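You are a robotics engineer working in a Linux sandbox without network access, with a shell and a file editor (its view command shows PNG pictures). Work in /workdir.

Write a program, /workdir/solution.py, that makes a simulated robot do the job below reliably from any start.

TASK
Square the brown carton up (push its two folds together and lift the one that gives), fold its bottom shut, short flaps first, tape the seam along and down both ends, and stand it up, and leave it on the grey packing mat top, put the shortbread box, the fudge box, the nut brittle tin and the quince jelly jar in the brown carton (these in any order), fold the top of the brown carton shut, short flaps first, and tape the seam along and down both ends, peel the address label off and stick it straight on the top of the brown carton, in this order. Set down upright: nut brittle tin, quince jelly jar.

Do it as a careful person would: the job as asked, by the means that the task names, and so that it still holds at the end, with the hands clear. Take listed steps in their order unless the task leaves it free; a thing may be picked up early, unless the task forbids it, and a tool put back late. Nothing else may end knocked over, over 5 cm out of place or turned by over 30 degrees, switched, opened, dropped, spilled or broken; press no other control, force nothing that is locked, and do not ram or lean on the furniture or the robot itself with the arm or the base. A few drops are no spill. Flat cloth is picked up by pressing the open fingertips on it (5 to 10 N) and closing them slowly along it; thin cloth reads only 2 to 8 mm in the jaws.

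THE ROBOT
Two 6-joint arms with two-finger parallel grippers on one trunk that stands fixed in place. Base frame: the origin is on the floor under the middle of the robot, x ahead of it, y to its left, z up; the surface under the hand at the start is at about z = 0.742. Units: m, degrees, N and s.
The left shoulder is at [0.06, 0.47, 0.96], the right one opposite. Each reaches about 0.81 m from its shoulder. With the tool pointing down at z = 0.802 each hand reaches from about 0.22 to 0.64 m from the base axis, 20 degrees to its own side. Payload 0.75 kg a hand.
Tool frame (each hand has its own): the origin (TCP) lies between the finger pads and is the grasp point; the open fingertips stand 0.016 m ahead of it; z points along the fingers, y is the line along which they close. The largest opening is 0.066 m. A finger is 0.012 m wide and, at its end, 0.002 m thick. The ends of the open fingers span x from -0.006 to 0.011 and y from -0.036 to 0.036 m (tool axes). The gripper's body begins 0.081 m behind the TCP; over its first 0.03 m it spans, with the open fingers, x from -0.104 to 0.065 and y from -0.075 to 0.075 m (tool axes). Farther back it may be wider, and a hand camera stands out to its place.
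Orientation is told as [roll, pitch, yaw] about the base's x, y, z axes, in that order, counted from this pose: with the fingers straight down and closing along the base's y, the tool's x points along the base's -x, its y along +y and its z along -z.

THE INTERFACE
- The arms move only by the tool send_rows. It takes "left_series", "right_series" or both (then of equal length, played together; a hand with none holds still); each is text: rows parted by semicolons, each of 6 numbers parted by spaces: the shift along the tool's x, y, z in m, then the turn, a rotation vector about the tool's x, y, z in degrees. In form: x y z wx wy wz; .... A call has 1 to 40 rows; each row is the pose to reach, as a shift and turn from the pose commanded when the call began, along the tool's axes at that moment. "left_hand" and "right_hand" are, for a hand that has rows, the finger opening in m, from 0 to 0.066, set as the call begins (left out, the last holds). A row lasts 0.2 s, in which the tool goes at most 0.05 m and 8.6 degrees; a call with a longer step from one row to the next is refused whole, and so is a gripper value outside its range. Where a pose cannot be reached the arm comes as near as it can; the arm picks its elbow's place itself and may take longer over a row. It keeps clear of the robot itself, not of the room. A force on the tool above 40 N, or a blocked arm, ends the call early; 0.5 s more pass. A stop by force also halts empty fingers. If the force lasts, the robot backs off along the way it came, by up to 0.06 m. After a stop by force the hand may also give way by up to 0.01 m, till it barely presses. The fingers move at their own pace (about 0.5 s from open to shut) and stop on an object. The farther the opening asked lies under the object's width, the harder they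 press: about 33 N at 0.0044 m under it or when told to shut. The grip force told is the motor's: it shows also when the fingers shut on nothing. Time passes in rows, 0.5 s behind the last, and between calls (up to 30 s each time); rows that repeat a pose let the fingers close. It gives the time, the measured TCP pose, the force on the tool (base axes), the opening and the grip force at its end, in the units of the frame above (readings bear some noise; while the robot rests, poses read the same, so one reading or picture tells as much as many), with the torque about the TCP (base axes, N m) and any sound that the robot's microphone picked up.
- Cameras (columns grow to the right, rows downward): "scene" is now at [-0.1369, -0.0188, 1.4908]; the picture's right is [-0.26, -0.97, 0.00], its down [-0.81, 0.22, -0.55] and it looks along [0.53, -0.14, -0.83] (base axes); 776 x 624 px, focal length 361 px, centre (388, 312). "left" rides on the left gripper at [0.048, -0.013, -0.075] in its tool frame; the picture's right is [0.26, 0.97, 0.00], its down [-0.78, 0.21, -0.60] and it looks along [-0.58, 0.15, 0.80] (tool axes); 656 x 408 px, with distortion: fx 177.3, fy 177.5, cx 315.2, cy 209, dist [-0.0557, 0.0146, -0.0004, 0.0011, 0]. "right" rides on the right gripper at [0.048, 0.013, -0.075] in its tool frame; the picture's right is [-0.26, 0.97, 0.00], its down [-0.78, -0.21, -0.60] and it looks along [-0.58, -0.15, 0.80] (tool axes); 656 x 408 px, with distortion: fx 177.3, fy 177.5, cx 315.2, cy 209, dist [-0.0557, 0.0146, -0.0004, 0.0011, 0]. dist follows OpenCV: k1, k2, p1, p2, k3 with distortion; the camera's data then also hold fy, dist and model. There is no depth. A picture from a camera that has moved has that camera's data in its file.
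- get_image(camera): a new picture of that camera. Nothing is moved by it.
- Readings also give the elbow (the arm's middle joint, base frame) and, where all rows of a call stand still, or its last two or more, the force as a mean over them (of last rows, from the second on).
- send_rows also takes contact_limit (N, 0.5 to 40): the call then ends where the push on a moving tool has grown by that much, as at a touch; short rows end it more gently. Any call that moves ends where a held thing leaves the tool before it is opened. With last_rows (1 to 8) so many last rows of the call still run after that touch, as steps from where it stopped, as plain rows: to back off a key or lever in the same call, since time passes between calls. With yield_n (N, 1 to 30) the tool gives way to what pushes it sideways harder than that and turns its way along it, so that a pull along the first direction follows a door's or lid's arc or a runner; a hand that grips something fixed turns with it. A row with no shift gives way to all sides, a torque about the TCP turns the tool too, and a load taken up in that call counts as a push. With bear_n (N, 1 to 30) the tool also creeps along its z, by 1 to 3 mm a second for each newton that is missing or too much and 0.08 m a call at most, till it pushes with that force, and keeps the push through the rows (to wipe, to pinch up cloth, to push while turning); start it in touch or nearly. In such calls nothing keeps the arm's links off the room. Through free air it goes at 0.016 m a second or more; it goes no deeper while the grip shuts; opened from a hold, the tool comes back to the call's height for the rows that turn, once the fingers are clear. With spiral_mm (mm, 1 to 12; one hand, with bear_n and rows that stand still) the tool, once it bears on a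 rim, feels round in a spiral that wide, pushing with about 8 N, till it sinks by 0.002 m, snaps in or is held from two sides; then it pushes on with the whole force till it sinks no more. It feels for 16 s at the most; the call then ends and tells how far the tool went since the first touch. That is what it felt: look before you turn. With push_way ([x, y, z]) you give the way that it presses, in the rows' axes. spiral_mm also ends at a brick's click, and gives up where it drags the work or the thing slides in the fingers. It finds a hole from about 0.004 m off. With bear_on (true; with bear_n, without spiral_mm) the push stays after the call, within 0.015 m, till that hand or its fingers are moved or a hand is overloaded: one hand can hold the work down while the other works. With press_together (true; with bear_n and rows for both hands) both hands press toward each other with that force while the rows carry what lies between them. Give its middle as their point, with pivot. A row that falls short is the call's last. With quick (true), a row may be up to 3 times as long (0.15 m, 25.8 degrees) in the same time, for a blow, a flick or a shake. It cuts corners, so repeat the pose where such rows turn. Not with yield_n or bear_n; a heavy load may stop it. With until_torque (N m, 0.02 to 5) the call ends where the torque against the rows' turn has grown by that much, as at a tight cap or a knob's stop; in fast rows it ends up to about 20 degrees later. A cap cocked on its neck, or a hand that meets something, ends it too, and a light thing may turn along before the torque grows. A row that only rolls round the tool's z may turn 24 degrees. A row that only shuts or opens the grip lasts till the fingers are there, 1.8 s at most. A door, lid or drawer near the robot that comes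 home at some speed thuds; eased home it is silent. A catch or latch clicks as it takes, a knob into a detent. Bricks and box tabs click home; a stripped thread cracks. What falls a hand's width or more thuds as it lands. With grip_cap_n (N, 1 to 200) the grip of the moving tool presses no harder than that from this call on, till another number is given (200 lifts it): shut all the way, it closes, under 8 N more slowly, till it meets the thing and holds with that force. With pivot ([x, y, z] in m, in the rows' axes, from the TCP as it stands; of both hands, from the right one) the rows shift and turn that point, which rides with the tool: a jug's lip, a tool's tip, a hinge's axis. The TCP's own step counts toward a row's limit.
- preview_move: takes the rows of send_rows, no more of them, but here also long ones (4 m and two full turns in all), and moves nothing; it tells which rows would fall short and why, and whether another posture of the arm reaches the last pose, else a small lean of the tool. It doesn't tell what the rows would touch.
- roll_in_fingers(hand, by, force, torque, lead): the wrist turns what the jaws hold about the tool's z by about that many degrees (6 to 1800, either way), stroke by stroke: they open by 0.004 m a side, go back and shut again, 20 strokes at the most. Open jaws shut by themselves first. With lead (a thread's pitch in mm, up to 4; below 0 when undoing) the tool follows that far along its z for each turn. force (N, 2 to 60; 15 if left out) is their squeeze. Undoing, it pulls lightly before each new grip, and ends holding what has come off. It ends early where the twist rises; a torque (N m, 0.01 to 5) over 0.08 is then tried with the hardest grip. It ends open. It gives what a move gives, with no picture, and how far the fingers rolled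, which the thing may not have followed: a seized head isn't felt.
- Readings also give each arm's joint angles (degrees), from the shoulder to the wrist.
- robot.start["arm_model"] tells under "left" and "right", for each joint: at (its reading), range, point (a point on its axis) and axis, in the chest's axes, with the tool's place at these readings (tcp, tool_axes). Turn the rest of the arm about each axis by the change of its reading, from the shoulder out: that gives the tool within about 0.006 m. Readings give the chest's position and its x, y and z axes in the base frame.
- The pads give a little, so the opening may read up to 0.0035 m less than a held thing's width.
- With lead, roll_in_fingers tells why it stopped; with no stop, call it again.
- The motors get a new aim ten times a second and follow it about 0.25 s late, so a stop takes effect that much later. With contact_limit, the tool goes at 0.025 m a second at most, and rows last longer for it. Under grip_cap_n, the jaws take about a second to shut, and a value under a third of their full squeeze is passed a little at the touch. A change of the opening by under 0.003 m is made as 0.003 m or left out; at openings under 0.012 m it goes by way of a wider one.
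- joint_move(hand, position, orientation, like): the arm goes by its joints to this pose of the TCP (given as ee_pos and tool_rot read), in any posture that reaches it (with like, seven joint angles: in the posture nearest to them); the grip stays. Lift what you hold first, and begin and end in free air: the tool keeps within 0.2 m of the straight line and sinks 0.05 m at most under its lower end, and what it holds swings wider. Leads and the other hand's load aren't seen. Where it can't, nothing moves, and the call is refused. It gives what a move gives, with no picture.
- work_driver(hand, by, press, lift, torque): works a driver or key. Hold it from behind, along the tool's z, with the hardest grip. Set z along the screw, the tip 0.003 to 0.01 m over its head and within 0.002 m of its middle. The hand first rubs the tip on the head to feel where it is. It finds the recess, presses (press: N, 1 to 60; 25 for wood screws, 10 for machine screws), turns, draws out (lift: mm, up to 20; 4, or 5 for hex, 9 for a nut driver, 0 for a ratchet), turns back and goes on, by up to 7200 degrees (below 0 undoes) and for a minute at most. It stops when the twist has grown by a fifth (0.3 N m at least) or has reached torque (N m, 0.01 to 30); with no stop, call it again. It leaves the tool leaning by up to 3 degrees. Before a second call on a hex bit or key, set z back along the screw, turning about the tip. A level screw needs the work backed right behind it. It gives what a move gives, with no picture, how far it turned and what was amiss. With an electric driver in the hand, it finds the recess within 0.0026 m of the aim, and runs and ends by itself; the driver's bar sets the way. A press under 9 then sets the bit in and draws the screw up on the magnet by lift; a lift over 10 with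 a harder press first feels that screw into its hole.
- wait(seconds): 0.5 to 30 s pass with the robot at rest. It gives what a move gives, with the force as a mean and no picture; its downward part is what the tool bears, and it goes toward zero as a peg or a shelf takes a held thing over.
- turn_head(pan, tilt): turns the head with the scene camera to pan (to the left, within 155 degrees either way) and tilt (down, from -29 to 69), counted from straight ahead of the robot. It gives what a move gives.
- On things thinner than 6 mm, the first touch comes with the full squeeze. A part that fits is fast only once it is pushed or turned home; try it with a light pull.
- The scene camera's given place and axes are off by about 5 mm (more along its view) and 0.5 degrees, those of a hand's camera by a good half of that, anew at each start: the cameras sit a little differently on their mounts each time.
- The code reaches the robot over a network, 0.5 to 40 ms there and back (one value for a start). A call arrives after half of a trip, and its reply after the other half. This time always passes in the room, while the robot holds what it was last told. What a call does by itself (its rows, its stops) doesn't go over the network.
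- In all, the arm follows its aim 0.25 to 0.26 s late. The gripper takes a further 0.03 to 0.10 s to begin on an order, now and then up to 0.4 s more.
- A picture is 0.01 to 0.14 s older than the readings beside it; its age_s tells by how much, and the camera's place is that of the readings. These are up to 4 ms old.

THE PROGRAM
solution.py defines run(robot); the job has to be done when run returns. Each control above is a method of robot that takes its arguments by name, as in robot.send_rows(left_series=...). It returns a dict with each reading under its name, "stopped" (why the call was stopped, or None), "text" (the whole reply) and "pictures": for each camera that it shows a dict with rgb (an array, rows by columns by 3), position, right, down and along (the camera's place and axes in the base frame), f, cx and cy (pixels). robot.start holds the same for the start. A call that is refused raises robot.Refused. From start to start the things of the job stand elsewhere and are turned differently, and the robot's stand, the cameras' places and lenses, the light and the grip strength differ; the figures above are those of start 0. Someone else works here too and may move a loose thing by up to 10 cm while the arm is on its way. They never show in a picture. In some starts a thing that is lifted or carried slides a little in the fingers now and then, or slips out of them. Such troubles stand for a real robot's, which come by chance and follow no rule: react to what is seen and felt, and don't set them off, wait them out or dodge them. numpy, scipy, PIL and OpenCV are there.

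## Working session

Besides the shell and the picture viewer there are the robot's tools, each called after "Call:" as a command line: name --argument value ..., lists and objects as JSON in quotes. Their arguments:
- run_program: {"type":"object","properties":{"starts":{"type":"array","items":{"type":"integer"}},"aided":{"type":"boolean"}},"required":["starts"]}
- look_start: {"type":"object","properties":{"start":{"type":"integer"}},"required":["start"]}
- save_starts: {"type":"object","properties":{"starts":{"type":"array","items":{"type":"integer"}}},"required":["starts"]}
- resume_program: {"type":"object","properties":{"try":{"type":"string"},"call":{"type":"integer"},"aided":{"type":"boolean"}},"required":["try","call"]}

Start 0 reads:
time_s: 0.0
left_ee_pos: [0.2709, 0.1019, 1.0635]
left_tool_rot: [0.8, 0.4, -0.2]
left_wrist_force: [-0.2, 1.6, 0.2]
left_torque: [0.02, -0.01, 0.0]
left_opening: 0.0659
left_finger_force: 0.0
left_joint angles: [60.2, 13.6, 0.0, 71.4, 0.0, 95.9, 60.0]
left_elbow: [0.124, 0.358, 1.2371]
right_ee_pos: [0.2755, -0.0842, 1.057]
right_tool_rot: [-0.8, 0.4, 0.3]
right_wrist_force: [0.1, -0.3, 0.7]
right_torque: [-0.04, -0.02, -0.03]
right_opening: 0.0659
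right_finger_force: 0.1
right_joint angles: [60.8, 17.3, 0.0, 67.3, 0.0, 96.2, 60.4]
right_elbow: [0.1309, -0.342, 1.2291]
chest position: [-0.0001, -0.0002, 0.96]
chest axes: [[1.0, 0.0, 0.0], [0.0, 1.0, 0.0], [0.0, 0.0, 1.0]]
head pan, tilt: [-15.0, 56.5]
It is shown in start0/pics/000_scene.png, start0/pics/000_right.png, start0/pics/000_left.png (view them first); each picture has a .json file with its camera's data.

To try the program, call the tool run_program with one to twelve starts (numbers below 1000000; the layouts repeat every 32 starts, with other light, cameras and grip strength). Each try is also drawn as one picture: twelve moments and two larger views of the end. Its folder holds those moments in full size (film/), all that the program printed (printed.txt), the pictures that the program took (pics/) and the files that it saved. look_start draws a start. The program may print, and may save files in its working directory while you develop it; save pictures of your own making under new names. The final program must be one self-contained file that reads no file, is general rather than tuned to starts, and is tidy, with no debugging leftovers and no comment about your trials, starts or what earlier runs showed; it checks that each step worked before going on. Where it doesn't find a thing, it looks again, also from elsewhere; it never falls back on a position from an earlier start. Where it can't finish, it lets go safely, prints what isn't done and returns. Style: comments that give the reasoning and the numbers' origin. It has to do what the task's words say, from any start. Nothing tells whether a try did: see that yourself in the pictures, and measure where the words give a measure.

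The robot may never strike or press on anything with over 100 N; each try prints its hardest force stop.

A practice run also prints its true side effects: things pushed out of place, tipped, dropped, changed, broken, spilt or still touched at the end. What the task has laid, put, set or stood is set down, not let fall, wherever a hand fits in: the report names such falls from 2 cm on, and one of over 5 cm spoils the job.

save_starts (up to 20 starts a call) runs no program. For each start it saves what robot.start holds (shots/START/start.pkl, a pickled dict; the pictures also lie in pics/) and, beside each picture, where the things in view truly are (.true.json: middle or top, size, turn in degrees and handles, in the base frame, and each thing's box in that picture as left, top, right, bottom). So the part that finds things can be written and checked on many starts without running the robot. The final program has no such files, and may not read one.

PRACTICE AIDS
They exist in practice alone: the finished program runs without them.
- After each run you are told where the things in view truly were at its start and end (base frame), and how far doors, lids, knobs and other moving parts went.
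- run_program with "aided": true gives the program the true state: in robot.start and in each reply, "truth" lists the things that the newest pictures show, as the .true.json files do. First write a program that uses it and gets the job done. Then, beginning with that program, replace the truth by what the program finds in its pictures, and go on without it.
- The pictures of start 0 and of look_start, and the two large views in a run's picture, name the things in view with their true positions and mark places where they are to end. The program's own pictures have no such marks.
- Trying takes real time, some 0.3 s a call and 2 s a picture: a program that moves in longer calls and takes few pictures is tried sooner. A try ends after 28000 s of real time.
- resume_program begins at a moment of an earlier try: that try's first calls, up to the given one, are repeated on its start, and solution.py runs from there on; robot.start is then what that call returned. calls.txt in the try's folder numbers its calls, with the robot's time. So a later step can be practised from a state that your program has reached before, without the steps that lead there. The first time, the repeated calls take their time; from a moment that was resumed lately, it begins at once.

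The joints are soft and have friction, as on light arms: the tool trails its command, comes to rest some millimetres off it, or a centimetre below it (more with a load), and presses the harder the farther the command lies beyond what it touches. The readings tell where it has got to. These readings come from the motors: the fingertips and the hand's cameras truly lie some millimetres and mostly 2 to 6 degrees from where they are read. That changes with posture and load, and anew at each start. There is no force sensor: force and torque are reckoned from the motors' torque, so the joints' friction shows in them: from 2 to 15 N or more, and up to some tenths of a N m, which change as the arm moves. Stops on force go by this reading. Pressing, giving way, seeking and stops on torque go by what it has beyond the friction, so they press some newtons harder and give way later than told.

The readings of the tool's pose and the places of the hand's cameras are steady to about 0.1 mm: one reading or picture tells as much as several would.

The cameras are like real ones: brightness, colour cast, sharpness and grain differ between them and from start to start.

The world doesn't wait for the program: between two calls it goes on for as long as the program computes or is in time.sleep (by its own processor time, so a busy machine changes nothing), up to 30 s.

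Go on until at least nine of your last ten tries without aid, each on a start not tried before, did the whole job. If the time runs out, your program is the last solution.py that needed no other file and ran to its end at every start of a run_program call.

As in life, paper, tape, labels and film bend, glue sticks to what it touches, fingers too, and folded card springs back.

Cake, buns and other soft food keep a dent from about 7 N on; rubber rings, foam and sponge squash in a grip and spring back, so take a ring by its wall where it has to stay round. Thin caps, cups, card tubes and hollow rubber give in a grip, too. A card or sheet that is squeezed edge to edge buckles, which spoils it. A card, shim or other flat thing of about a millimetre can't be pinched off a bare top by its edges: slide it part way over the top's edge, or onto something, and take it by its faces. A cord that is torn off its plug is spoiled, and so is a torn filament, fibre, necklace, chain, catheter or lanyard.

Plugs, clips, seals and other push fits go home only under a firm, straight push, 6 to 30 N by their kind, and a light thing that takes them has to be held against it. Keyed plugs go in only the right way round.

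```bash
cd /workdir; ls -laR . | head -60; cat start0/pics/*.json; nproc; free -g; python3 -V
```

```text
.:
total 16
drwxr-xr-x  4 agent agent 4096 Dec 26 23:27 .
drwxr-xr-x 22 root  root  4096 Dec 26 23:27 ..
drwxr-xr-x  2 agent agent 4096 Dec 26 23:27 pics
drwxr-xr-x  3 agent agent 4096 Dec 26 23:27 start0

./pics:
total 8
drwxr-xr-x 2 agent agent 4096 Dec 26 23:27 .
drwxr-xr-x 4 agent agent 4096 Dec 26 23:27 ..

./start0:
total 12
drwxr-xr-x 3 agent agent 4096 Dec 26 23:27 .
drwxr-xr-x 4 agent agent 4096 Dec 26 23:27 ..
drwxr-xr-x 2 agent agent 4096 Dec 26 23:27 pics

./start0/pics:
total 1624
drwxr-xr-x 2 agent agent   4096 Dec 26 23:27 .
drwxr-xr-x 3 agent agent   4096 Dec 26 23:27 ..
-rw-r--r-- 1 agent agent    275 Jan  1  1970 000_left.json
-rw-r--r-- 1 agent agent 400762 Jan  1  1970 000_left.png
-rw-r--r-- 1 agent agent    277 Jan  1  1970 000_right.json
-rw-r--r-- 1 agent agent 402775 Jan  1  1970 000_right.png
-rw-r--r-- 1 agent agent    201 Jan  1  1970 000_scene.json
-rw-r--r-- 1 agent agent 835448 Jan  1  1970 000_scene.png
{"position": [0.2236, 0.0884, 1.139], "right": [-0.2532, 0.9673, 0.0153], "down": [0.7814, 0.1952, 0.5928], "along": [0.5704, 0.162, -0.8052], "f": 177.3, "cx": 315.2, "cy": 209.0, "fy": 177.5, "dist": [-0.0557, 0.0146, -0.0004, 0.0011, 0], "model": "radial", "age_s": 0.031}{"position": [0.2278, -0.0697, 1.1313], "right": [0.2497, 0.9682, -0.0152], "down": [0.7819, -0.1922, 0.593], "along": [0.5713, -0.16, -0.8051], "f": 177.3, "cx": 315.2, "cy": 209.0, "fy": 177.5, "dist": [-0.0557, 0.0146, -0.0004, 0.0011, 0], "model": "radial", "age_s": 0.025}{"position": [-0.1369, -0.0188, 1.4908], "right": [-0.2584, -0.9661, 0.0], "down": [-0.8052, 0.2153, -0.5525], "along": [0.5337, -0.1427, -0.8335], "f": 360.8, "cx": 388.0, "cy": 312.0, "age_s":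 0.045}2
               total        used        free      shared  buff/cache   available
Mem:               3           0           3           0           0           3
Swap:              0           0           0
Python 3.13.15
```

View /workdir/start0/pics/000_scene.png

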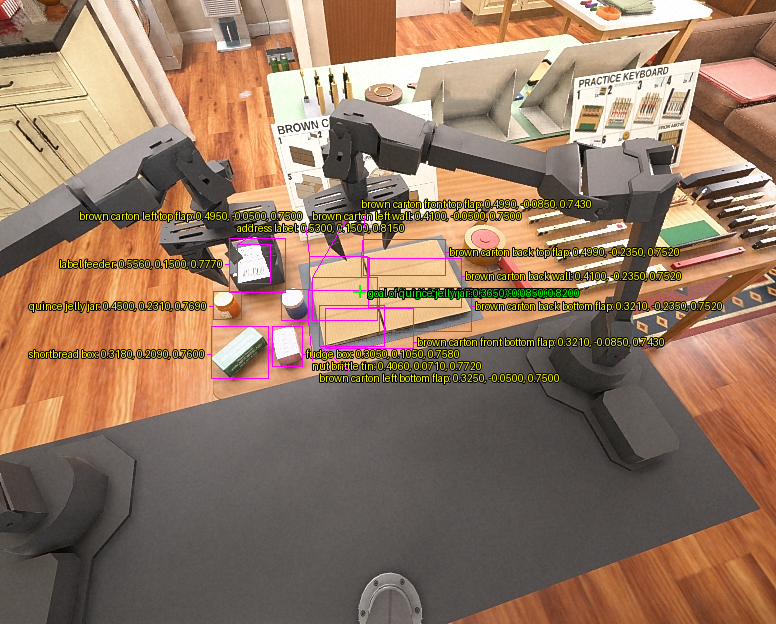

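View /workdir/start0/pics/000_right.png

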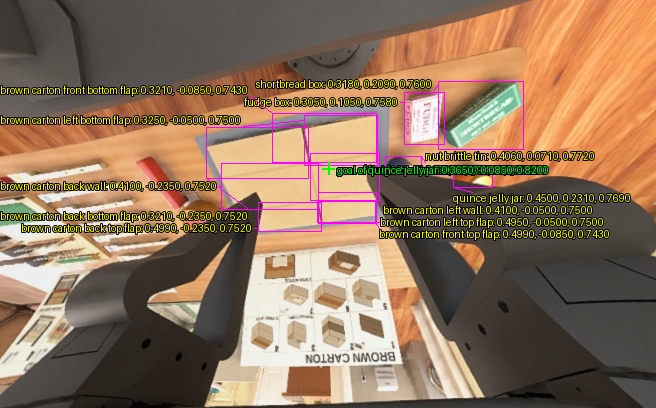

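View /workdir/start0/pics/000_left.png

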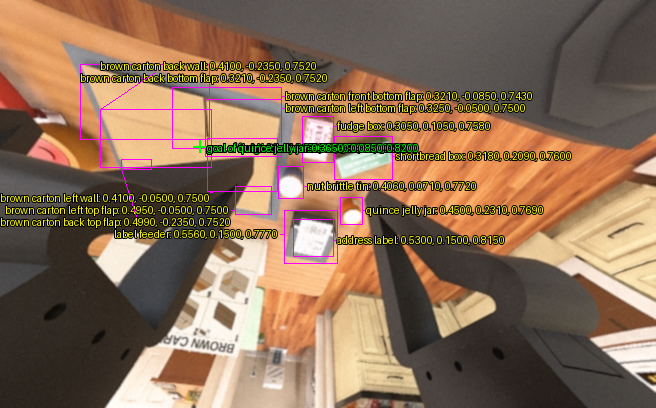

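Call:
save_starts --starts '[0,1,2,3,4,5,6,7,8,9,10,11,12,13,14,15]'

```text
shots/0: start.pkl, pics/000_scene.true.json, pics/000_right.true.json, pics/000_left.true.json
shots/1: start.pkl, pics/000_scene.true.json, pics/000_right.true.json, pics/000_left.true.json
shots/2: start.pkl, pics/000_scene.true.json, pics/000_right.true.json, pics/000_left.true.json
shots/3: start.pkl, pics/000_scene.true.json, pics/000_right.true.json, pics/000_left.true.json
shots/4: start.pkl, pics/000_scene.true.json, pics/000_right.true.json, pics/000_left.true.json
shots/5: start.pkl, pics/000_scene.true.json, pics/000_right.true.json, pics/000_left.true.json
shots/6: start.pkl, pics/000_scene.true.json, pics/000_right.true.json, pics/000_left.true.json
shots/7: start.pkl, pics/000_scene.true.json, pics/000_right.true.json, pics/000_left.true.json
shots/8: start.pkl, pics/000_scene.true.json, pics/000_right.true.json, pics/000_left.true.json
shots/9: start.pkl, pics/000_scene.true.json, pics/000_right.true.json, pics/000_left.true.json
shots/10: start.pkl, pics/000_scene.true.json, pics/000_right.true.json, pics/000_left.true.json
shots/11: start.pkl, pics/000_scene.true.json, pics/000_right.true.json, pics/000_left.true.json
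shots/12: start.pkl, pics/000_scene.true.json, pics/000_right.true.json, pics/000_left.true.json
shots/13: start.pkl, pics/000_scene.true.json, pics/000_right.true.json, pics/000_left.true.json
shots/14: start.pkl, pics/000_scene.true.json, pics/000_right.true.json, pics/000_left.true.json
shots/15: start.pkl, pics/000_scene.true.json, pics/000_right.true.json, pics/000_left.true.json
```

Call:
save_starts --starts '[16,17,18,19,20,21,22,23,24,25,26,27,28,29,30,31]'

```text
shots/16: start.pkl, pics/000_scene.true.json, pics/000_right.true.json, pics/000_left.true.json
shots/17: start.pkl, pics/000_scene.true.json, pics/000_right.true.json, pics/000_left.true.json
shots/18: start.pkl, pics/000_scene.true.json, pics/000_right.true.json, pics/000_left.true.json
shots/19: start.pkl, pics/000_scene.true.json, pics/000_right.true.json, pics/000_left.true.json
shots/20: start.pkl, pics/000_scene.true.json, pics/000_right.true.json, pics/000_left.true.json
shots/21: start.pkl, pics/000_scene.true.json, pics/000_right.true.json, pics/000_left.true.json
shots/22: start.pkl, pics/000_scene.true.json, pics/000_right.true.json, pics/000_left.true.json
shots/23: start.pkl, pics/000_scene.true.json, pics/000_right.true.json, pics/000_left.true.json
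shots/24: start.pkl, pics/000_scene.true.json, pics/000_right.true.json, pics/000_left.true.json
shots/25: start.pkl, pics/000_scene.true.json, pics/000_right.true.json, pics/000_left.true.json
shots/26: start.pkl, pics/000_scene.true.json, pics/000_right.true.json, pics/000_left.true.json
shots/27: start.pkl, pics/000_scene.true.json, pics/000_right.true.json, pics/000_left.true.json
shots/28: start.pkl, pics/000_scene.true.json, pics/000_right.true.json, pics/000_left.true.json
shots/29: start.pkl, pics/000_scene.true.json, pics/000_right.true.json, pics/000_left.true.json
shots/30: start.pkl, pics/000_scene.true.json, pics/000_right.true.json, pics/000_left.true.json
shots/31: start.pkl, pics/000_scene.true.json, pics/000_right.true.json, pics/000_left.true.json
```

```bash
cd /workdir; ls shots/0 shots/0/pics; cat shots/0/pics/000_scene.true.json; echo; python3 -c "
import pickle
d=pickle.load(open('shots/0/start.pkl','rb'))
for k,v in d.items():
    if k!='pictures': print(k, v)
for k,v in d['pictures'].items(): print(k, {a:(b if a!='rgb' else b.shape) for a,b in v.items()})
"; pip list 2>/dev/null
```

```text
shots/0:
pics
start.pkl

shots/0/pics:
000_left.json
000_left.png
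000_left.true.json
000_right.json
000_right.png
000_right.true.json
000_scene.json
000_scene.png
000_scene.true.json
{"time_s": 0.0, "things": [{"name": "grey packing mat top", "top": [0.41, -0.16, 0.741], "size": [0.42, 0.3], "yaw": -90.0}, {"name": "shortbread box", "centre": [0.318, 0.209, 0.76], "size": [0.11, 0.046, 0.04], "yaw": 125.0, "tilt": 0, "foot_top_z": [0.74, 0.78], "box": [211, 326, 268, 378]}, {"name": "brown carton inside", "top": [0.365, -0.085, 0.82], "size": [0.208, 0.138], "yaw": -90.0}, {"name": "fudge box", "centre": [0.305, 0.105, 0.758], "size": [0.075, 0.05, 0.036], "yaw": 4.0, "tilt": 0, "foot_top_z": [0.74, 0.776], "box": [272, 326, 302, 366]}, {"name": "nut brittle tin", "centre": [0.406, 0.071, 0.772], "size": [0.051, 0.051, 0.062], "yaw": 165.0, "tilt": 2, "foot_top_z": [0.74, 0.804], "box": [281, 289, 308, 320]}, {"name": "quince jelly jar", "centre": [0.45, 0.231, 0.769], "size": [0.048, 0.048, 0.058], "yaw": -153.0, "tilt": 0, "foot_top_z": [0.74, 0.798], "box": [213, 291, 241, 319]}, {"name": "address label", "centre": [0.53, 0.15, 0.815], "size": [0.076, 0.114, 0.0], "yaw": -90.0, "tilt": 0, "foot_top_z": [0.814, 0.816], "box": [237, 244, 270, 283]}, {"name": "brown carton left bottom flap", "centre": [0.325, -0.05, 0.75], "handles": [[0.295, -0.074, 0.751]], "moves": "turns", "axis": [0.0, -1.0, 0.03], "pivot": [0.363, -0.05, 0.75], "now": 0.0, "shut_open": [90.0, 0.0], "box": [319, 305, 384, 346]}, {"name": "brown carton front bottom flap", "centre": [0.321, -0.085, 0.743], "handles": [[0.291, -0.049, 0.743]], "moves": "turns", "axis": [0.0, 1.0, 0.0], "pivot": [0.359, -0.085, 0.743], "now": 0.0, "shut_open": [90.0, 0.0], "box": [325, 308, 413, 348]}, {"name": "brown carton left wall", "centre": [0.41, -0.05, 0.75], "moves": "turns",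 "axis": [-1.0, 0.0, 0.0], "pivot": [0.41, -0.125, 0.751], "now": 2.0, "shut_open": [90.0, 0.0], "box": [312, 277, 377, 320]}, {"name": "brown carton back bottom flap", "centre": [0.321, -0.235, 0.752], "handles": [[0.291, -0.271, 0.752]], "moves": "turns", "axis": [0.0, -1.0, 0.0], "pivot": [0.359, -0.235, 0.752], "now": 0.0, "shut_open": [90.0, 0.0], "box": [379, 287, 471, 331]}, {"name": "brown carton back wall", "centre": [0.41, -0.235, 0.752], "moves": "turns", "axis": [-1.0, 0.0, 0.0], "pivot": [0.41, -0.345, 0.75], "now": 178.0, "shut_open": [90.0, 0.0], "box": [368, 258, 461, 307]}, {"name": "brown carton left top flap", "centre": [0.495, -0.05, 0.75], "handles": [[0.525, -0.05, 0.75]], "moves": "turns", "axis": [0.0, 1.0, -0.03], "pivot": [0.457, -0.05, 0.75], "now": 0.0, "shut_open": [90.0, 0.0], "box": [309, 256, 367, 290]}, {"name": "brown carton front top flap", "centre": [0.499, -0.085, 0.743], "handles": [[0.529, -0.085, 0.743]], "moves": "turns", "axis": [0.0, -1.0, 0.0], "pivot": [0.461, -0.085, 0.743], "now": 0.0, "shut_open": [90.0, 0.0], "box": [361, 257, 369, 277]}, {"name": "brown carton back top flap", "centre": [0.499, -0.235, 0.752], "handles": [[0.529, -0.235, 0.752]], "moves": "turns", "axis": [0.0, 1.0, 0.0], "pivot": [0.461, -0.235, 0.752], "now": 0.0, "shut_open": [90.0, 0.0], "box": [363, 239, 445, 275]}, {"name": "label feeder", "centre": [0.556, 0.15, 0.777], "size": [0.12, 0.118, 0.075], "yaw": -90.0, "tilt": 0, "foot_top_z": [0.74, 0.815], "box": [229, 238, 285, 292]}]}
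stopped None
text time_s: 0.0
left_ee_pos: [0.2709, 0.1019, 1.0635]
left_tool_rot: [0.8, 0.4, -0.2]
left_wrist_force: [-0.2, 1.6, 0.2]
left_torque: [0.02, -0.01, 0.0]
left_opening: 0.0659
left_finger_force: 0.0
left_joint angles: [60.2, 13.6, 0.0, 71.4, 0.0, 95.9, 60.0]
left_elbow: [0.124, 0.358, 1.2371]
right_ee_pos: [0.2755, -0.0842, 1.057]
right_tool_rot: [-0.8, 0.4, 0.3]
right_wrist_force: [0.1, -0.3, 0.7]
right_torque: [-0.04, -0.02, -0.03]
right_opening: 0.0659
right_finger_force: 0.1
right_joint angles: [60.8, 17.3, 0.0, 67.3, 0.0, 96.2, 60.4]
right_elbow: [0.1309, -0.342, 1.2291]
chest position: [-0.0001, -0.0002, 0.96]
chest axes: [[1.0, 0.0, 0.0], [0.0, 1.0, 0.0], [0.0, 0.0, 1.0]]
head pan, tilt: [-15.0, 56.5]
time_s 0.0
left_ee_pos [0.2709, 0.1019, 1.0635]
left_tool_rot [0.8, 0.4, -0.2]
left_wrist_force [-0.2, 1.6, 0.2]
left_torque [0.02, -0.01, 0.0]
left_opening 0.0659
left_finger_force 0.0
left_joint angles [60.2, 13.6, 0.0, 71.4, 0.0, 95.9, 60.0]
left_elbow [0.124, 0.358, 1.2371]
right_ee_pos [0.2755, -0.0842, 1.057]
right_tool_rot [-0.8, 0.4, 0.3]
right_wrist_force [0.1, -0.3, 0.7]
right_torque [-0.04, -0.02, -0.03]
right_opening 0.0659
right_finger_force 0.1
right_joint angles [60.8, 17.3, 0.0, 67.3, 0.0, 96.2, 60.4]
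right_elbow [0.1309, -0.342, 1.2291]
chest position [-0.0001, -0.0002, 0.96]
chest axes [[1.0, 0.0, 0.0], [0.0, 1.0, 0.0], [0.0, 0.0, 1.0]]
head pan, tilt [-15.0, 56.5]
arm_model {'left': {'at': [60.23, 13.64, 0.0, 71.41, 0.0, 95.87, 60.01], 'range': [[-175.0, 175.0], [-104.0, 70.0], [0.0, 0.0], [2.0, 178.0], [-175.0, 175.0], [-105.0, 126.0], [-175.0, 175.0]], 'point': [[0.06, 0.47, -0.0481], [0.06, 0.47, 0.0], [0.06, 0.47, 0.0], [0.1239, 0.3583, 0.2775], [0.2228, 0.1854, 0.2947], [0.2722, 0.0989, 0.3034], [0.2714, 0.1003, 0.1986]], 'axis': [[0.0, 0.0, -1.0], [0.8681, 0.4964, 0.0], [0.0, 0.0, 0.0], [0.8681, 0.4964, 0.0], [-0.4946, 0.8648, -0.0862], [0.8681, 0.4964, 0.0], [0.008, -0.0139, 0.9999]], 'slides': [False, False, False, False, False, False, False], 'tcp': [0.2707, 0.1017, 0.1036], 'tool_axes': [[-1.0, 0.0032, 0.0073], [0.0033, 0.9999, 0.0139], [-0.0072, 0.0139, -0.9999]]}, 'right': {'at': [60.8, 17.32, 0.0, 67.31, 0.0, 96.23, 60.43], 'range': [[-175.0, 175.0], [-104.0, 70.0], [0.0, 0.0], [2.0, 178.0], [-175.0, 175.0], [-105.0, 126.0], [-175.0, 175.0]], 'point': [[0.06, -0.47, -0.048], [0.06, -0.47, 0.0], [0.06, -0.47, 0.0], [0.1313, -0.3424, 0.2687], [0.2285, -0.1686, 0.2874], [0.277, -0.0817, 0.2967], [0.2763, -0.0831, 0.192]], 'axis': [[0.0, 0.0, 1.0], [-0.8729, 0.4879, 0.0], [0.0, 0.0, 0.0], [-0.8729, 0.4879, 0.0], [0.4857, 0.8691, 0.0935], [-0.8729, 0.4879, -0.0001], [-0.0073, -0.0133, -0.9999]], 'slides': [False, False, False, False, False, False, False], 'tcp': [0.2756, -0.0843, 0.097], 'tool_axes': [[-1.0, -0.0056, 0.0066], [-0.0057, 0.9999, -0.0132], [-0.0065, -0.0133, -0.9999]]}}
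scene {'position': array([-0.1369, -0.0188,  1.4908]), 'right': array([-0.2584, -0.9661,  0.    ]), 'down': array([-0.8052,  0.2153, -0.5525]), 'along': array([ 0.5337, -0.1427, -0.8335]), 'f': 360.8, 'cx': 388.0, 'cy': 312.0, 'age_s': 0.045, 'rgb': (624, 776, 3)}
right {'position': array([ 0.2278, -0.0697,  1.1313]), 'right': array([ 0.2497,  0.9682, -0.0152]), 'down': array([ 0.7819, -0.1922,  0.593 ]), 'along': array([ 0.5713, -0.16  , -0.8051]), 'f': 177.3, 'cx': 315.2, 'cy': 209.0, 'fy': 177.5, 'dist': array([-0.0557,  0.0146, -0.0004,  0.0011,  0.    ]), 'model': 'radial', 'age_s': 0.025, 'rgb': (408, 656, 3)}
left {'position': array([0.2236, 0.0884, 1.139 ]), 'right': array([-0.2532,  0.9673,  0.0153]), 'down': array([0.7814, 0.1952, 0.5928]), 'along': array([ 0.5704,  0.162 , -0.8052]), 'f': 177.3, 'cx': 315.2, 'cy': 209.0, 'fy': 177.5, 'dist': array([-0.0557,  0.0146, -0.0004,  0.0011,  0.    ]), 'model': 'radial', 'age_s': 0.031, 'rgb': (408, 656, 3)}
```

View /workdir/shots/0/pics/000_scene.png

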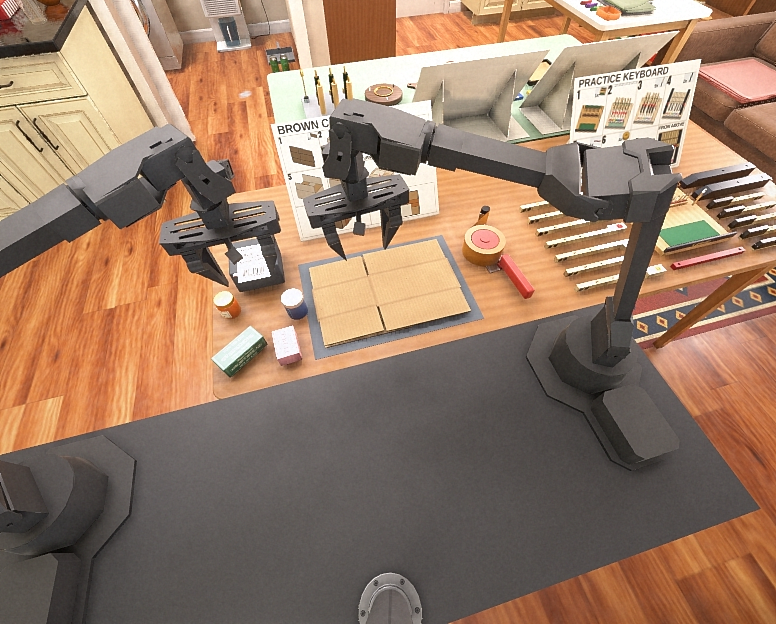

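```bash
cd /workdir; mkdir -p tmp; cat > tmp/mont.py <<'E'
import sys,cv2,numpy as np
ims=[]
for s in range(int(sys.argv[1]),int(sys.argv[2])):
    im=cv2.imread(f'shots/{s}/pics/000_scene.png')[60:440,130:650].copy()
    cv2.putText(im,str(s),(5,25),0,0.9,(0,255,255),2)
    ims.append(im)
rows=[np.hstack(ims[i:i+3]) for i in range(0,len(ims),3)]
cv2.imwrite('tmp/m.png',np.vstack(rows))
E
python3 tmp/mont.py 1 10
python3 - <<'E'
import json,glob
for s in range(32):
    d={}
    for c in ['scene','left','right']:
        for t in json.load(open(f'/workdir/shots/{s}/pics/000_{c}.true.json'))['things']:
            d[t['name']]=t
    out=[]
    for n,t in d.items():
        if 'flap' in n: continue
        p=t.get('centre',t.get('top'))
        if 'wall' in n: p=t['pivot']
        out.append(f"{n[:5] if 'carton' not in n else n[13:19]}:{p[0]:.2f},{p[1]:.2f},{t.get('yaw','')}")
    print(s,' '.join(out))
E
```

```text
0 grey :0.41,-0.16,-90.0 short:0.32,0.21,125.0 inside:0.36,-0.09,-90.0 fudge:0.30,0.10,4.0 nut b:0.41,0.07,165.0 quinc:0.45,0.23,-153.0 addre:0.53,0.15,-90.0 left w:0.41,-0.12, back w:0.41,-0.34, label:0.56,0.15,-90.0
1 grey :0.51,-0.21,-90.0 short:0.51,0.16,-5.0 inside:0.47,-0.16,-96.0 fudge:0.42,0.08,-5.0 nut b:0.52,0.05,-85.0 quinc:0.33,-0.03,73.0 addre:0.64,0.15,-93.0 back w:0.49,-0.42, left w:0.51,-0.21, red t:0.57,-0.56,15.0
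2 grey :0.46,-0.16,-90.0 short:0.35,0.21,-160.0 inside:0.44,-0.10,-112.0 fudge:0.35,0.11,-158.0 nut b:0.45,0.10,3.0 quinc:0.48,0.21,-100.0 addre:0.60,0.14,-112.0 back w:0.38,-0.35, label:0.62,0.13,-112.0 left w:0.46,-0.15,
3 grey :0.46,-0.11,-90.0 short:0.38,0.25,-2.0 inside:0.41,-0.04,-90.0 fudge:0.32,0.16,25.0 nut b:0.42,0.13,-161.0 quinc:0.48,0.27,-54.0 addre:0.58,0.20,-90.0 left w:0.46,-0.07, back w:0.46,-0.29, label:0.61,0.20,-90.0
4 grey :0.46,-0.16,-90.0 short:0.42,0.22,-85.0 inside:0.41,-0.09,-90.0 fudge:0.31,0.11,94.0 nut b:0.49,0.12,-117.0 quinc:0.49,0.24,-96.0 addre:0.58,0.15,-90.0 left w:0.46,-0.12, back w:0.46,-0.34, label:0.61,0.15,-90.0
5 :0.39,-0.18,-89.0 grey :0.41,-0.21,-90.0 short:0.32,0.17,-1.0 inside:0.34,-0.18,-89.0 fudge:0.30,0.06,0.0 nut b:0.45,0.05,-94.0 quinc:0.45,0.12,65.0 addre:0.62,0.09,-88.0 back w:0.39,-0.44, left w:0.39,-0.22,
6 grey :0.46,-0.16,-90.0 short:0.34,0.22,-4.0 inside:0.41,-0.16,-90.0 fudge:0.34,0.14,-78.0 nut b:0.43,0.11,-116.0 quinc:0.44,0.20,-2.0 addre:0.56,0.18,-120.0 left w:0.45,-0.20, back w:0.45,-0.42, label:0.59,0.17,-120.0
7 :0.42,-0.17,-78.0 grey :0.46,-0.16,-90.0 short:0.35,0.21,159.0 inside:0.38,-0.18,-78.0 fudge:0.32,0.10,132.0 nut b:0.46,0.10,-107.0 quinc:0.47,0.21,-131.0 addre:0.59,0.17,-76.0 left w:0.43,-0.21, back w:0.47,-0.42,
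8 grey :0.46,-0.21,-90.0 short:0.35,0.14,-36.0 inside:0.39,-0.18,-79.0 fudge:0.33,0.03,79.0 nut b:0.65,-0.12,168.0 quinc:0.48,0.14,-102.0 addre:0.58,0.10,-115.0 left w:0.44,-0.21, back w:0.48,-0.43, label:0.60,0.09,-115.0
9 grey :0.46,-0.16,-90.0 short:0.39,0.22,-14.0 inside:0.40,-0.09,-102.0 fudge:0.39,0.11,2.0 nut b:0.49,0.12,-175.0 quinc:0.51,0.21,135.0 addre:0.66,0.13,-72.0 left w:0.44,-0.14, back w:0.39,-0.35, label:0.69,0.13,-72.0
10 grey :0.41,-0.26,-90.0 short:0.31,0.13,4.0 inside:0.40,-0.20,-122.0 fudge:0.33,0.01,-28.0 nut b:0.43,0.00,180.0 quinc:0.43,0.10,-176.0 addre:0.55,0.04,-95.0 left w:0.41,-0.26, back w:0.30,-0.44, label:0.58,0.04,-95.0
11 :0.34,-0.17,-90.0 grey :0.41,-0.21,-90.0 short:0.31,0.15,-89.0 inside:0.30,-0.17,-90.0 fudge:0.30,0.05,10.0 nut b:0.47,0.08,-167.0 quinc:0.45,0.18,-62.0 addre:0.60,0.11,-64.0 back w:0.34,-0.43, left w:0.34,-0.21,
12 :0.50,-0.11,-91.0 grey :0.46,-0.16,-90.0 short:0.38,0.19,-3.0 inside:0.45,-0.11,-91.0 fudge:0.35,0.11,3.0 nut b:0.45,0.10,-30.0 quinc:0.54,0.18,-13.0 addre:0.64,0.14,-90.0 back w:0.49,-0.37, left w:0.50,-0.15,
13 :0.40,-0.23,-102.0 grey :0.41,-0.21,-90.0 short:0.35,0.15,164.0 inside:0.35,-0.22,-102.0 fudge:0.33,0.04,-1.0 nut b:0.60,-0.07,38.0 quinc:0.47,0.07,-98.0 addre:0.58,0.12,-82.0 left w:0.39,-0.27, back w:0.34,-0.48,
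14 :0.41,0.01,-90.0 grey :0.41,-0.06,-90.0 short:0.33,0.30,-2.0 inside:0.36,0.01,-90.0 fudge:0.28,0.20,89.0 nut b:0.41,0.20,-90.0 quinc:0.43,0.30,-90.0 addre:0.53,0.25,-90.0 back w:0.41,-0.24, left w:0.41,-0.03,
15 :0.43,-0.20,-57.0 grey :0.46,-0.26,-90.0 short:0.36,0.08,-4.0 inside:0.40,-0.23,-57.0 fudge:0.31,-0.01,87.0 nut b:0.42,0.00,-136.0 quinc:0.48,0.10,-84.0 addre:0.56,0.03,-94.0 left w:0.46,-0.24, back w:0.57,-0.42,
16 grey :0.51,-0.16,-90.0 short:0.38,0.19,-84.0 inside:0.40,-0.12,-90.0 fudge:0.39,0.07,177.0 nut b:0.56,0.08,-173.0 quinc:0.52,0.17,-105.0 addre:0.67,0.17,-98.0 left w:0.45,-0.17, back w:0.45,-0.39,
17 :0.45,-0.08,-89.0 grey :0.46,-0.16,-90.0 short:0.39,0.18,66.0 inside:0.40,-0.09,-89.0 fudge:0.33,0.08,0.0 nut b:0.53,0.13,-114.0 quinc:0.50,0.22,17.0 addre:0.68,0.14,-111.0 left w:0.45,-0.12, back w:0.45,-0.34,
18 grey :0.51,-0.21,-90.0 short:0.41,0.17,162.0 inside:0.49,-0.18,-96.0 fudge:0.39,0.06,44.0 nut b:0.48,0.06,-71.0 quinc:0.53,0.14,-74.0 addre:0.66,0.13,-91.0 back w:0.51,-0.45, left w:0.53,-0.23, red t:0.51,-0.54,11.0
19 grey :0.46,-0.16,-90.0 short:0.35,0.22,33.0 inside:0.39,-0.15,-61.0 fudge:0.38,0.10,106.0 nut b:0.50,0.12,51.0 quinc:0.52,0.21,-24.0 addre:0.66,0.15,-116.0 left w:0.45,-0.16, back w:0.56,-0.35,
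20 :0.45,-0.20,-68.0 grey :0.46,-0.21,-90.0 short:0.35,0.15,-57.0 inside:0.41,-0.21,-68.0 fudge:0.34,0.03,106.0 nut b:0.50,0.10,-38.0 quinc:0.49,0.18,-84.0 addre:0.61,0.11,-87.0 left w:0.47,-0.24, back w:0.55,-0.44,
21 :0.40,-0.17,-84.0 grey :0.46,-0.21,-90.0 short:0.35,0.15,-49.0 inside:0.35,-0.18,-84.0 fudge:0.32,0.04,24.0 nut b:0.51,0.06,17.0 quinc:0.46,0.15,172.0 addre:0.64,0.09,-122.0 left w:0.40,-0.21, back w:0.42,-0.43,
22 :0.46,-0.12,-75.0 grey :0.46,-0.16,-90.0 short:0.38,0.22,13.0 inside:0.41,-0.14,-75.0 fudge:0.34,0.12,151.0 nut b:0.47,0.10,12.0 quinc:0.50,0.17,-110.0 addre:0.61,0.17,-76.0 left w:0.47,-0.16, back w:0.52,-0.38, label:0.64,0.17,-76.0
23 grey :0.51,-0.06,-90.0 short:0.44,0.34,176.0 inside:0.46,-0.05,-97.0 fudge:0.39,0.23,139.0 nut b:0.52,0.22,6.0 quinc:0.56,0.33,-101.0 addre:0.66,0.23,-77.0 left w:0.50,-0.10, back w:0.47,-0.32, label:0.68,0.24,-77.0
24 :0.44,-0.28,-111.0 grey :0.46,-0.26,-90.0 short:0.31,0.12,-103.0 inside:0.40,-0.27,-111.0 fudge:0.34,-0.03,-153.0 nut b:0.48,0.03,-5.0 quinc:0.40,0.10,-101.0 addre:0.59,0.04,-116.0 left w:0.43,-0.32, back w:0.35,-0.53,
25 grey :0.46,-0.16,-90.0 short:0.38,0.21,134.0 inside:0.41,-0.09,-90.0 fudge:0.34,0.10,146.0 nut b:0.48,0.10,-19.0 quinc:0.48,0.20,-90.0 addre:0.58,0.15,-90.0 left w:0.46,-0.12, back w:0.46,-0.34, label:0.61,0.15,-90.0
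26 grey :0.46,-0.11,-90.0 short:0.32,0.22,80.0 inside:0.41,-0.04,-90.0 fudge:0.45,0.15,-69.0 nut b:0.62,0.07,6.0 quinc:0.51,0.30,175.0 addre:0.58,0.20,-90.0 back w:0.46,-0.29, left w:0.46,-0.07, red t:0.48,-0.41,5.0
27 :0.42,-0.15,-92.0 grey :0.46,-0.16,-90.0 short:0.36,0.20,11.0 inside:0.38,-0.15,-92.0 fudge:0.32,0.11,-6.0 nut b:0.45,0.10,98.0 quinc:0.51,0.23,-61.0 addre:0.60,0.15,-92.0 left w:0.42,-0.19, back w:0.41,-0.41,
28 grey :0.46,-0.11,-90.0 short:0.36,0.25,-18.0 inside:0.42,-0.05,-94.0 fudge:0.36,0.15,-1.0 nut b:0.46,0.15,137.0 quinc:0.49,0.25,-95.0 addre:0.60,0.23,-124.0 label:0.62,0.21,-124.0 left w:0.46,-0.10, back w:0.44,-0.31,
29 :0.44,-0.22,-91.0 grey :0.46,-0.26,-90.0 short:0.31,0.10,103.0 inside:0.39,-0.21,-91.0 fudge:0.36,-0.02,-86.0 nut b:0.64,-0.07,95.0 quinc:0.40,0.07,9.0 addre:0.56,0.09,-123.0 label:0.59,0.08,-123.0 left w:0.44,-0.26, back w:0.43,-0.48,
30 grey :0.46,-0.26,-90.0 short:0.38,0.10,-2.0 inside:0.41,-0.18,-90.0 fudge:0.34,-0.01,-140.0 nut b:0.45,0.00,158.0 quinc:0.48,0.12,-124.0 addre:0.58,0.05,-90.0 left w:0.46,-0.23, back w:0.46,-0.45, red t:0.48,-0.56,5.0
31 grey :0.51,-0.11,-90.0 short:0.39,0.28,-22.0 inside:0.45,-0.07,-77.0 fudge:0.37,0.15,43.0 nut b:0.50,0.16,-112.0 quinc:0.52,0.25,25.0 addre:0.63,0.18,-80.0 left w:0.50,-0.10, back w:0.56,-0.32,
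```

View /workdir/tmp/m.png

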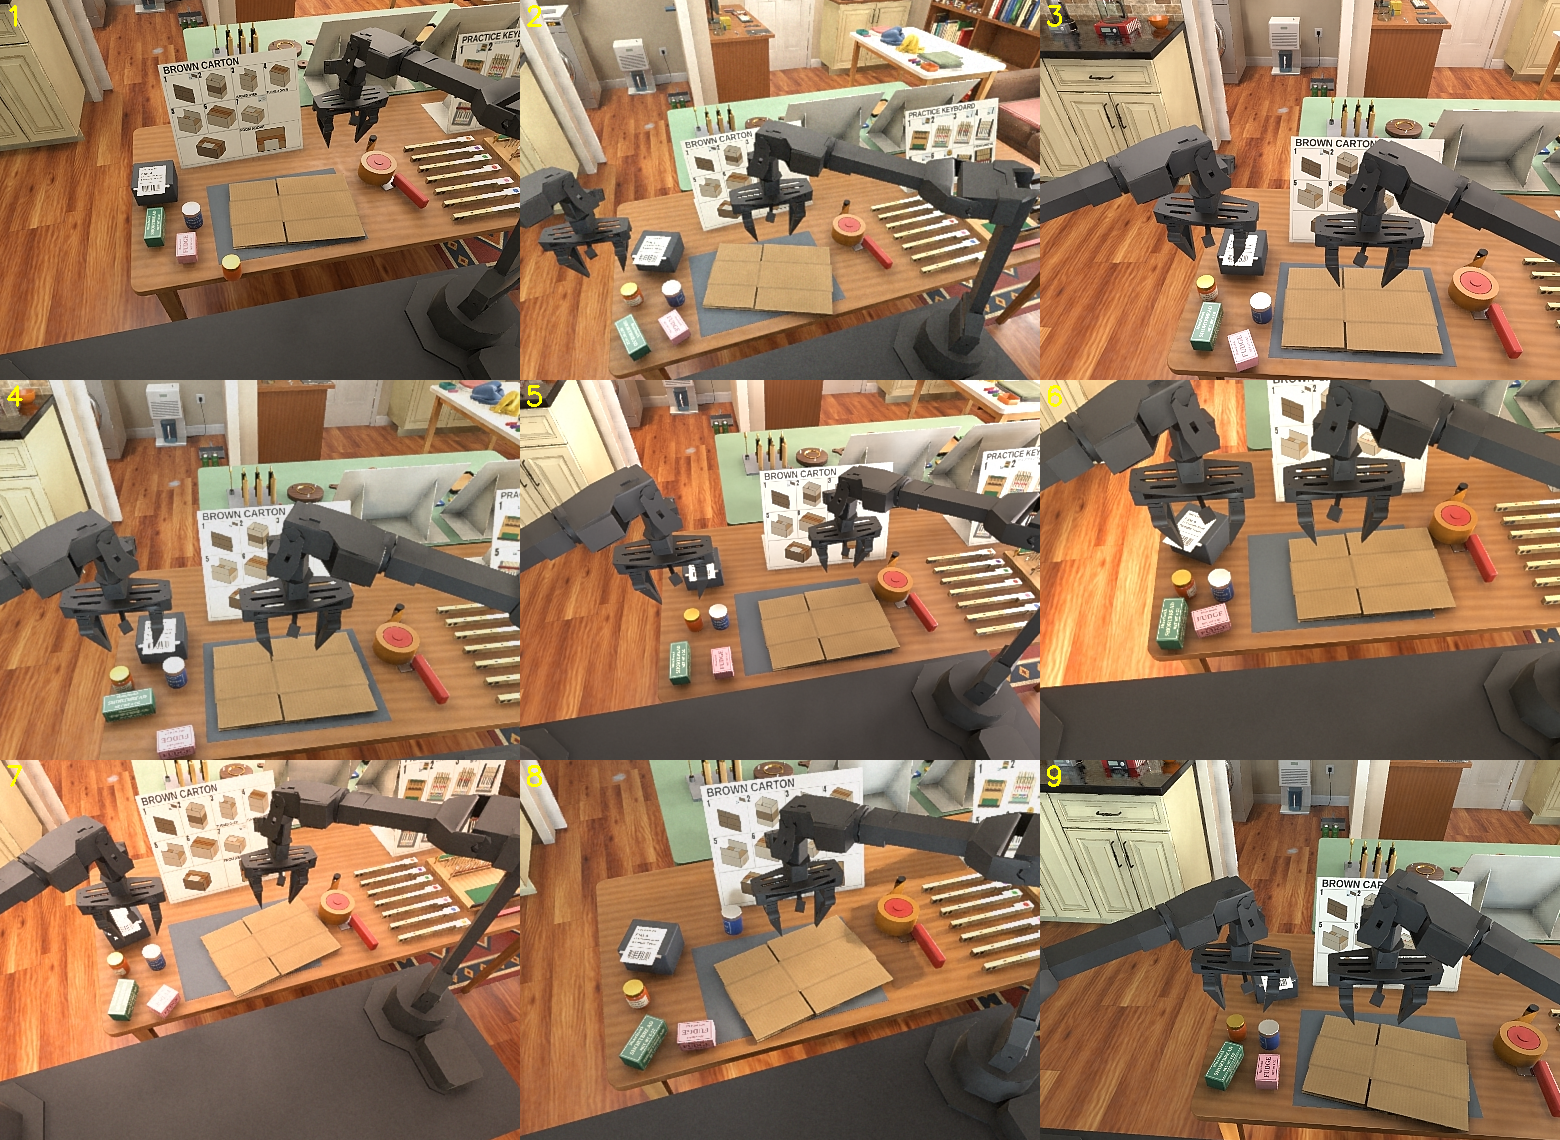

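```bash
cd /workdir; python3 - <<'E'
import json,glob
seen={}
for s in range(32):
    for c in ['scene','left','right']:
        for t in json.load(open(f'/workdir/shots/{s}/pics/000_{c}.true.json'))['things']:
            if t['name'] not in seen:
                seen[t['name']]=1
                if s>0 or c!='scene': print(s,c,t)
import pickle
for s in range(32):
    d=pickle.load(open(f'shots/{s}/start.pkl','rb'))
    p=d['pictures']['scene']
    t=[t for t in json.load(open(f'/workdir/shots/{s}/pics/000_scene.true.json'))['things'] if 'mat' in t['name']]
    print(s,p['position'],p['f'],d['head pan, tilt'],d['left_ee_pos'],d['right_ee_pos'],d['chest position'],t[0]['top'][2])
E
python3 -c "
import cv2
im=cv2.imread('/workdir/shots/1/pics/000_scene.png')[90:240,280:450]
a=cv2.resize(im,None,fx=5,fy=5,interpolation=cv2.INTER_CUBIC)
im=cv2.imread('/workdir/shots/3/pics/000_scene.png')[280:430,510:650]
b=cv2.resize(im,None,fx=5,fy=5,interpolation=cv2.INTER_CUBIC)
import numpy as np
cv2.imwrite('/workdir/tmp/m.png',np.hstack([a,b]))"
```

```text
1 scene {'name': 'red tape gun', 'centre': [0.567, -0.555, 0.769], 'size': [0.307, 0.125, 0.058], 'yaw': 15.0, 'tilt': 0, 'foot_top_z': [0.74, 0.798], 'handles': [[0.481, -0.596, 0.769]], 'box': [488, 195, 559, 269]}
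5 scene {'name': 'brown carton', 'centre': [0.388, -0.182, 0.743], 'size': [0.22, 0.101, 0.004], 'yaw': -89.0, 'tilt': 0, 'foot_top_z': [0.741, 0.745]}
0 [-0.1369 -0.0188  1.4908] 360.8 [-15.0, 56.5] [0.2709, 0.1019, 1.0635] [0.2755, -0.0842, 1.057] [-0.0001, -0.0002, 0.96] 0.741
1 [-0.1344 -0.015   1.4927] 336.6 [-11.7, 55.0] [0.3543, 0.6795, 0.9869] [0.4612, -0.3256, 1.0133] [0.0001, -0.0002, 0.96] 0.741
2 [-0.1293 -0.0243  1.5026] 314.9 [-17.3, 47.7] [0.3742, 0.1841, 1.0044] [0.3174, -0.154, 1.0623] [0.0, -0.0, 0.96] 0.741
3 [-0.1228  0.0049  1.5074] 372.1 [3.3, 44.4] [0.31, 0.1703, 1.0678] [0.2799, -0.0689, 1.0614] [0.0, -0.0, 0.96] 0.741
4 [-0.1241 -0.0107  1.5062] 388.6 [-7.4, 45.2] [0.3235, 0.142, 1.0635] [0.2645, -0.1152, 1.0819] [0.0, 0.0001, 0.9598] 0.741
5 [-0.1339 -0.013   1.4929] 310.9 [-10.1, 54.9] [0.2741, 0.0922, 1.0713] [0.379, -0.2578, 0.9896] [0.0002, -0.0002, 0.9599] 0.741
6 [-0.1382 -0.0072  1.4873] 384.5 [-6.0, 59.4] [0.2768, 0.0808, 1.0766] [0.2676, -0.1075, 1.0718] [-0.0, 0.0001, 0.9598] 0.741
7 [-0.1455 -0.0196  1.4828] 300.4 [-17.6, 63.2] [0.342, 0.0852, 1.0061] [0.3548, -0.2195, 0.9993] [0.0001, -0.0002, 0.96] 0.741
8 [-0.1375 -0.0211  1.4909] 395.4 [-16.9, 56.4] [0.3642, 0.6633, 0.9508] [0.3658, -0.1995, 0.9942] [-0.0001, 0.0, 0.96] 0.741
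9 [-0.1247  0.0058  1.5042] 381.0 [4.0, 46.6] [0.3287, 0.1296, 1.0449] [0.2769, -0.0806, 1.0857] [-0.0002, -0.0001, 0.9599] 0.741
10 [-0.1435 -0.026   1.4866] 387.2 [-22.3, 59.8] [0.3501, 0.0309, 0.959] [0.405, -0.2546, 0.9856] [0.0002, -0.0001, 0.9601] 0.741
11 [-0.1274 -0.0031  1.5   ] 296.8 [-2.2, 49.6] [0.3304, 0.1231, 1.0026] [0.3452, -0.2349, 1.0054] [-0.0, -0.0, 0.9599] 0.741
12 [-0.1363 -0.0225  1.4928] 292.4 [-17.7, 55.0] [0.3284, 0.7136, 1.0369] [0.3079, -0.1732, 1.085] [0.0, 0.0, 0.96] 0.741
13 [-0.1315 -0.0163  1.4965] 354.5 [-12.2, 52.1] [0.3459, 0.0621, 0.9595] [0.4387, -0.2883, 1.0231] [-0.0001, -0.0, 0.96] 0.741
14 [-0.1335  0.0045  1.4922] 401.8 [3.5, 55.4] [0.4227, 0.3454, 1.0534] [0.3495, -0.0428, 0.9595] [0.0, -0.0, 0.9599] 0.741
15 [-0.1341 -0.0074  1.4917] 389.3 [-5.8, 55.8] [0.2832, 0.0547, 1.0645] [0.3884, -0.273, 1.0068] [-0.0, -0.0, 0.9601] 0.741
16 [-0.1324  0.0072  1.4937] 347.3 [5.5, 54.2] [0.3338, 0.7069, 0.9916] [0.3309, -0.1219, 1.0113] [0.0002, -0.0, 0.9602] 0.741
17 [-0.1347  0.0033  1.4906] 362.7 [2.6, 56.6] [0.3197, 0.723, 1.0378] [0.3288, -0.1252, 1.0372] [0.0, -0.0001, 0.96] 0.741
18 [-0.1349 -0.0242  1.495 ] 290.3 [-18.5, 53.3] [0.3532, 0.6825, 1.0279] [0.4615, -0.316, 0.9854] [0.0, -0.0001, 0.96] 0.741
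19 [-0.1374  0.0042  1.4878] 289.3 [3.4, 58.9] [0.3336, 0.7095, 1.0698] [0.27, -0.1036, 1.0693] [-0.0003, 0.0002, 0.96] 0.741
20 [-0.14   -0.0222  1.4888] 370.3 [-18.3, 58.1] [0.3615, 0.6695, 0.9915] [0.3297, -0.2568, 1.0419] [0.0002, 0.0001, 0.96] 0.741
21 [-0.1377 -0.0121  1.4884] 310.4 [-9.9, 58.4] [0.3464, 0.0657, 1.026] [0.3124, -0.1644, 1.0703] [0.0001, 0.0, 0.9601] 0.741
22 [-0.1316 -0.0119  1.4953] 368.7 [-9.0, 53.0] [0.3386, 0.0963, 0.9916] [0.33, -0.1241, 1.0207] [-0.0001, -0.0001, 0.96] 0.741
23 [-0.1364  0.0029  1.4888] 368.3 [2.4, 58.1] [0.3481, 0.2303, 1.041] [0.3458, -0.0647, 0.9602] [-0.0002, -0.0002, 0.96] 0.741
24 [-0.1419 -0.0145  1.4848] 346.9 [-12.6, 61.4] [0.3501, 0.0382, 1.0077] [0.4394, -0.3249, 0.993] [0.0001, -0.0, 0.96] 0.741
25 [-1.3440e-01  6.0000e-04  1.4909e+00] 363.2 [0.5, 56.4] [0.3253, 0.1389, 1.0592] [0.3348, -0.1102, 1.0377] [-0.0, -0.0001, 0.96] 0.741
26 [-0.1346  0.0116  1.4917] 359.5 [9.1, 55.7] [0.3085, 0.1723, 1.0794] [0.3295, -0.1263, 1.0323] [-0.0, 0.0, 0.9599] 0.741
27 [-1.2460e-01  3.0000e-04  1.5041e+00] 342.0 [0.2, 46.7] [0.337, 0.1038, 1.0433] [0.3186, -0.1511, 1.053] [-0.0002, 0.0001, 0.9601] 0.741
28 [-0.1375 -0.0146  1.4892] 340.1 [-11.8, 57.8] [0.3503, 0.2271, 0.9929] [0.2816, -0.0611, 1.0564] [-0.0, -0.0, 0.9601] 0.741
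29 [-0.1413 -0.0267  1.4891] 322.4 [-22.1, 57.9] [0.3456, 0.066, 0.9964] [0.3228, -0.2653, 1.0832] [-0.0001, 0.0, 0.96] 0.741
30 [-0.1451 -0.0266  1.4855] 346.4 [-23.3, 60.9] [0.368, 0.6569, 0.9504] [0.3472, -0.2316, 0.9942] [0.0001, -0.0001, 0.9601] 0.741
31 [-0.1296  0.0031  1.4969] 339.4 [2.3, 51.8] [0.2992, 0.1888, 1.0864] [0.2771, -0.0801, 1.0727] [-0.0, 0.0001, 0.96] 0.741
```

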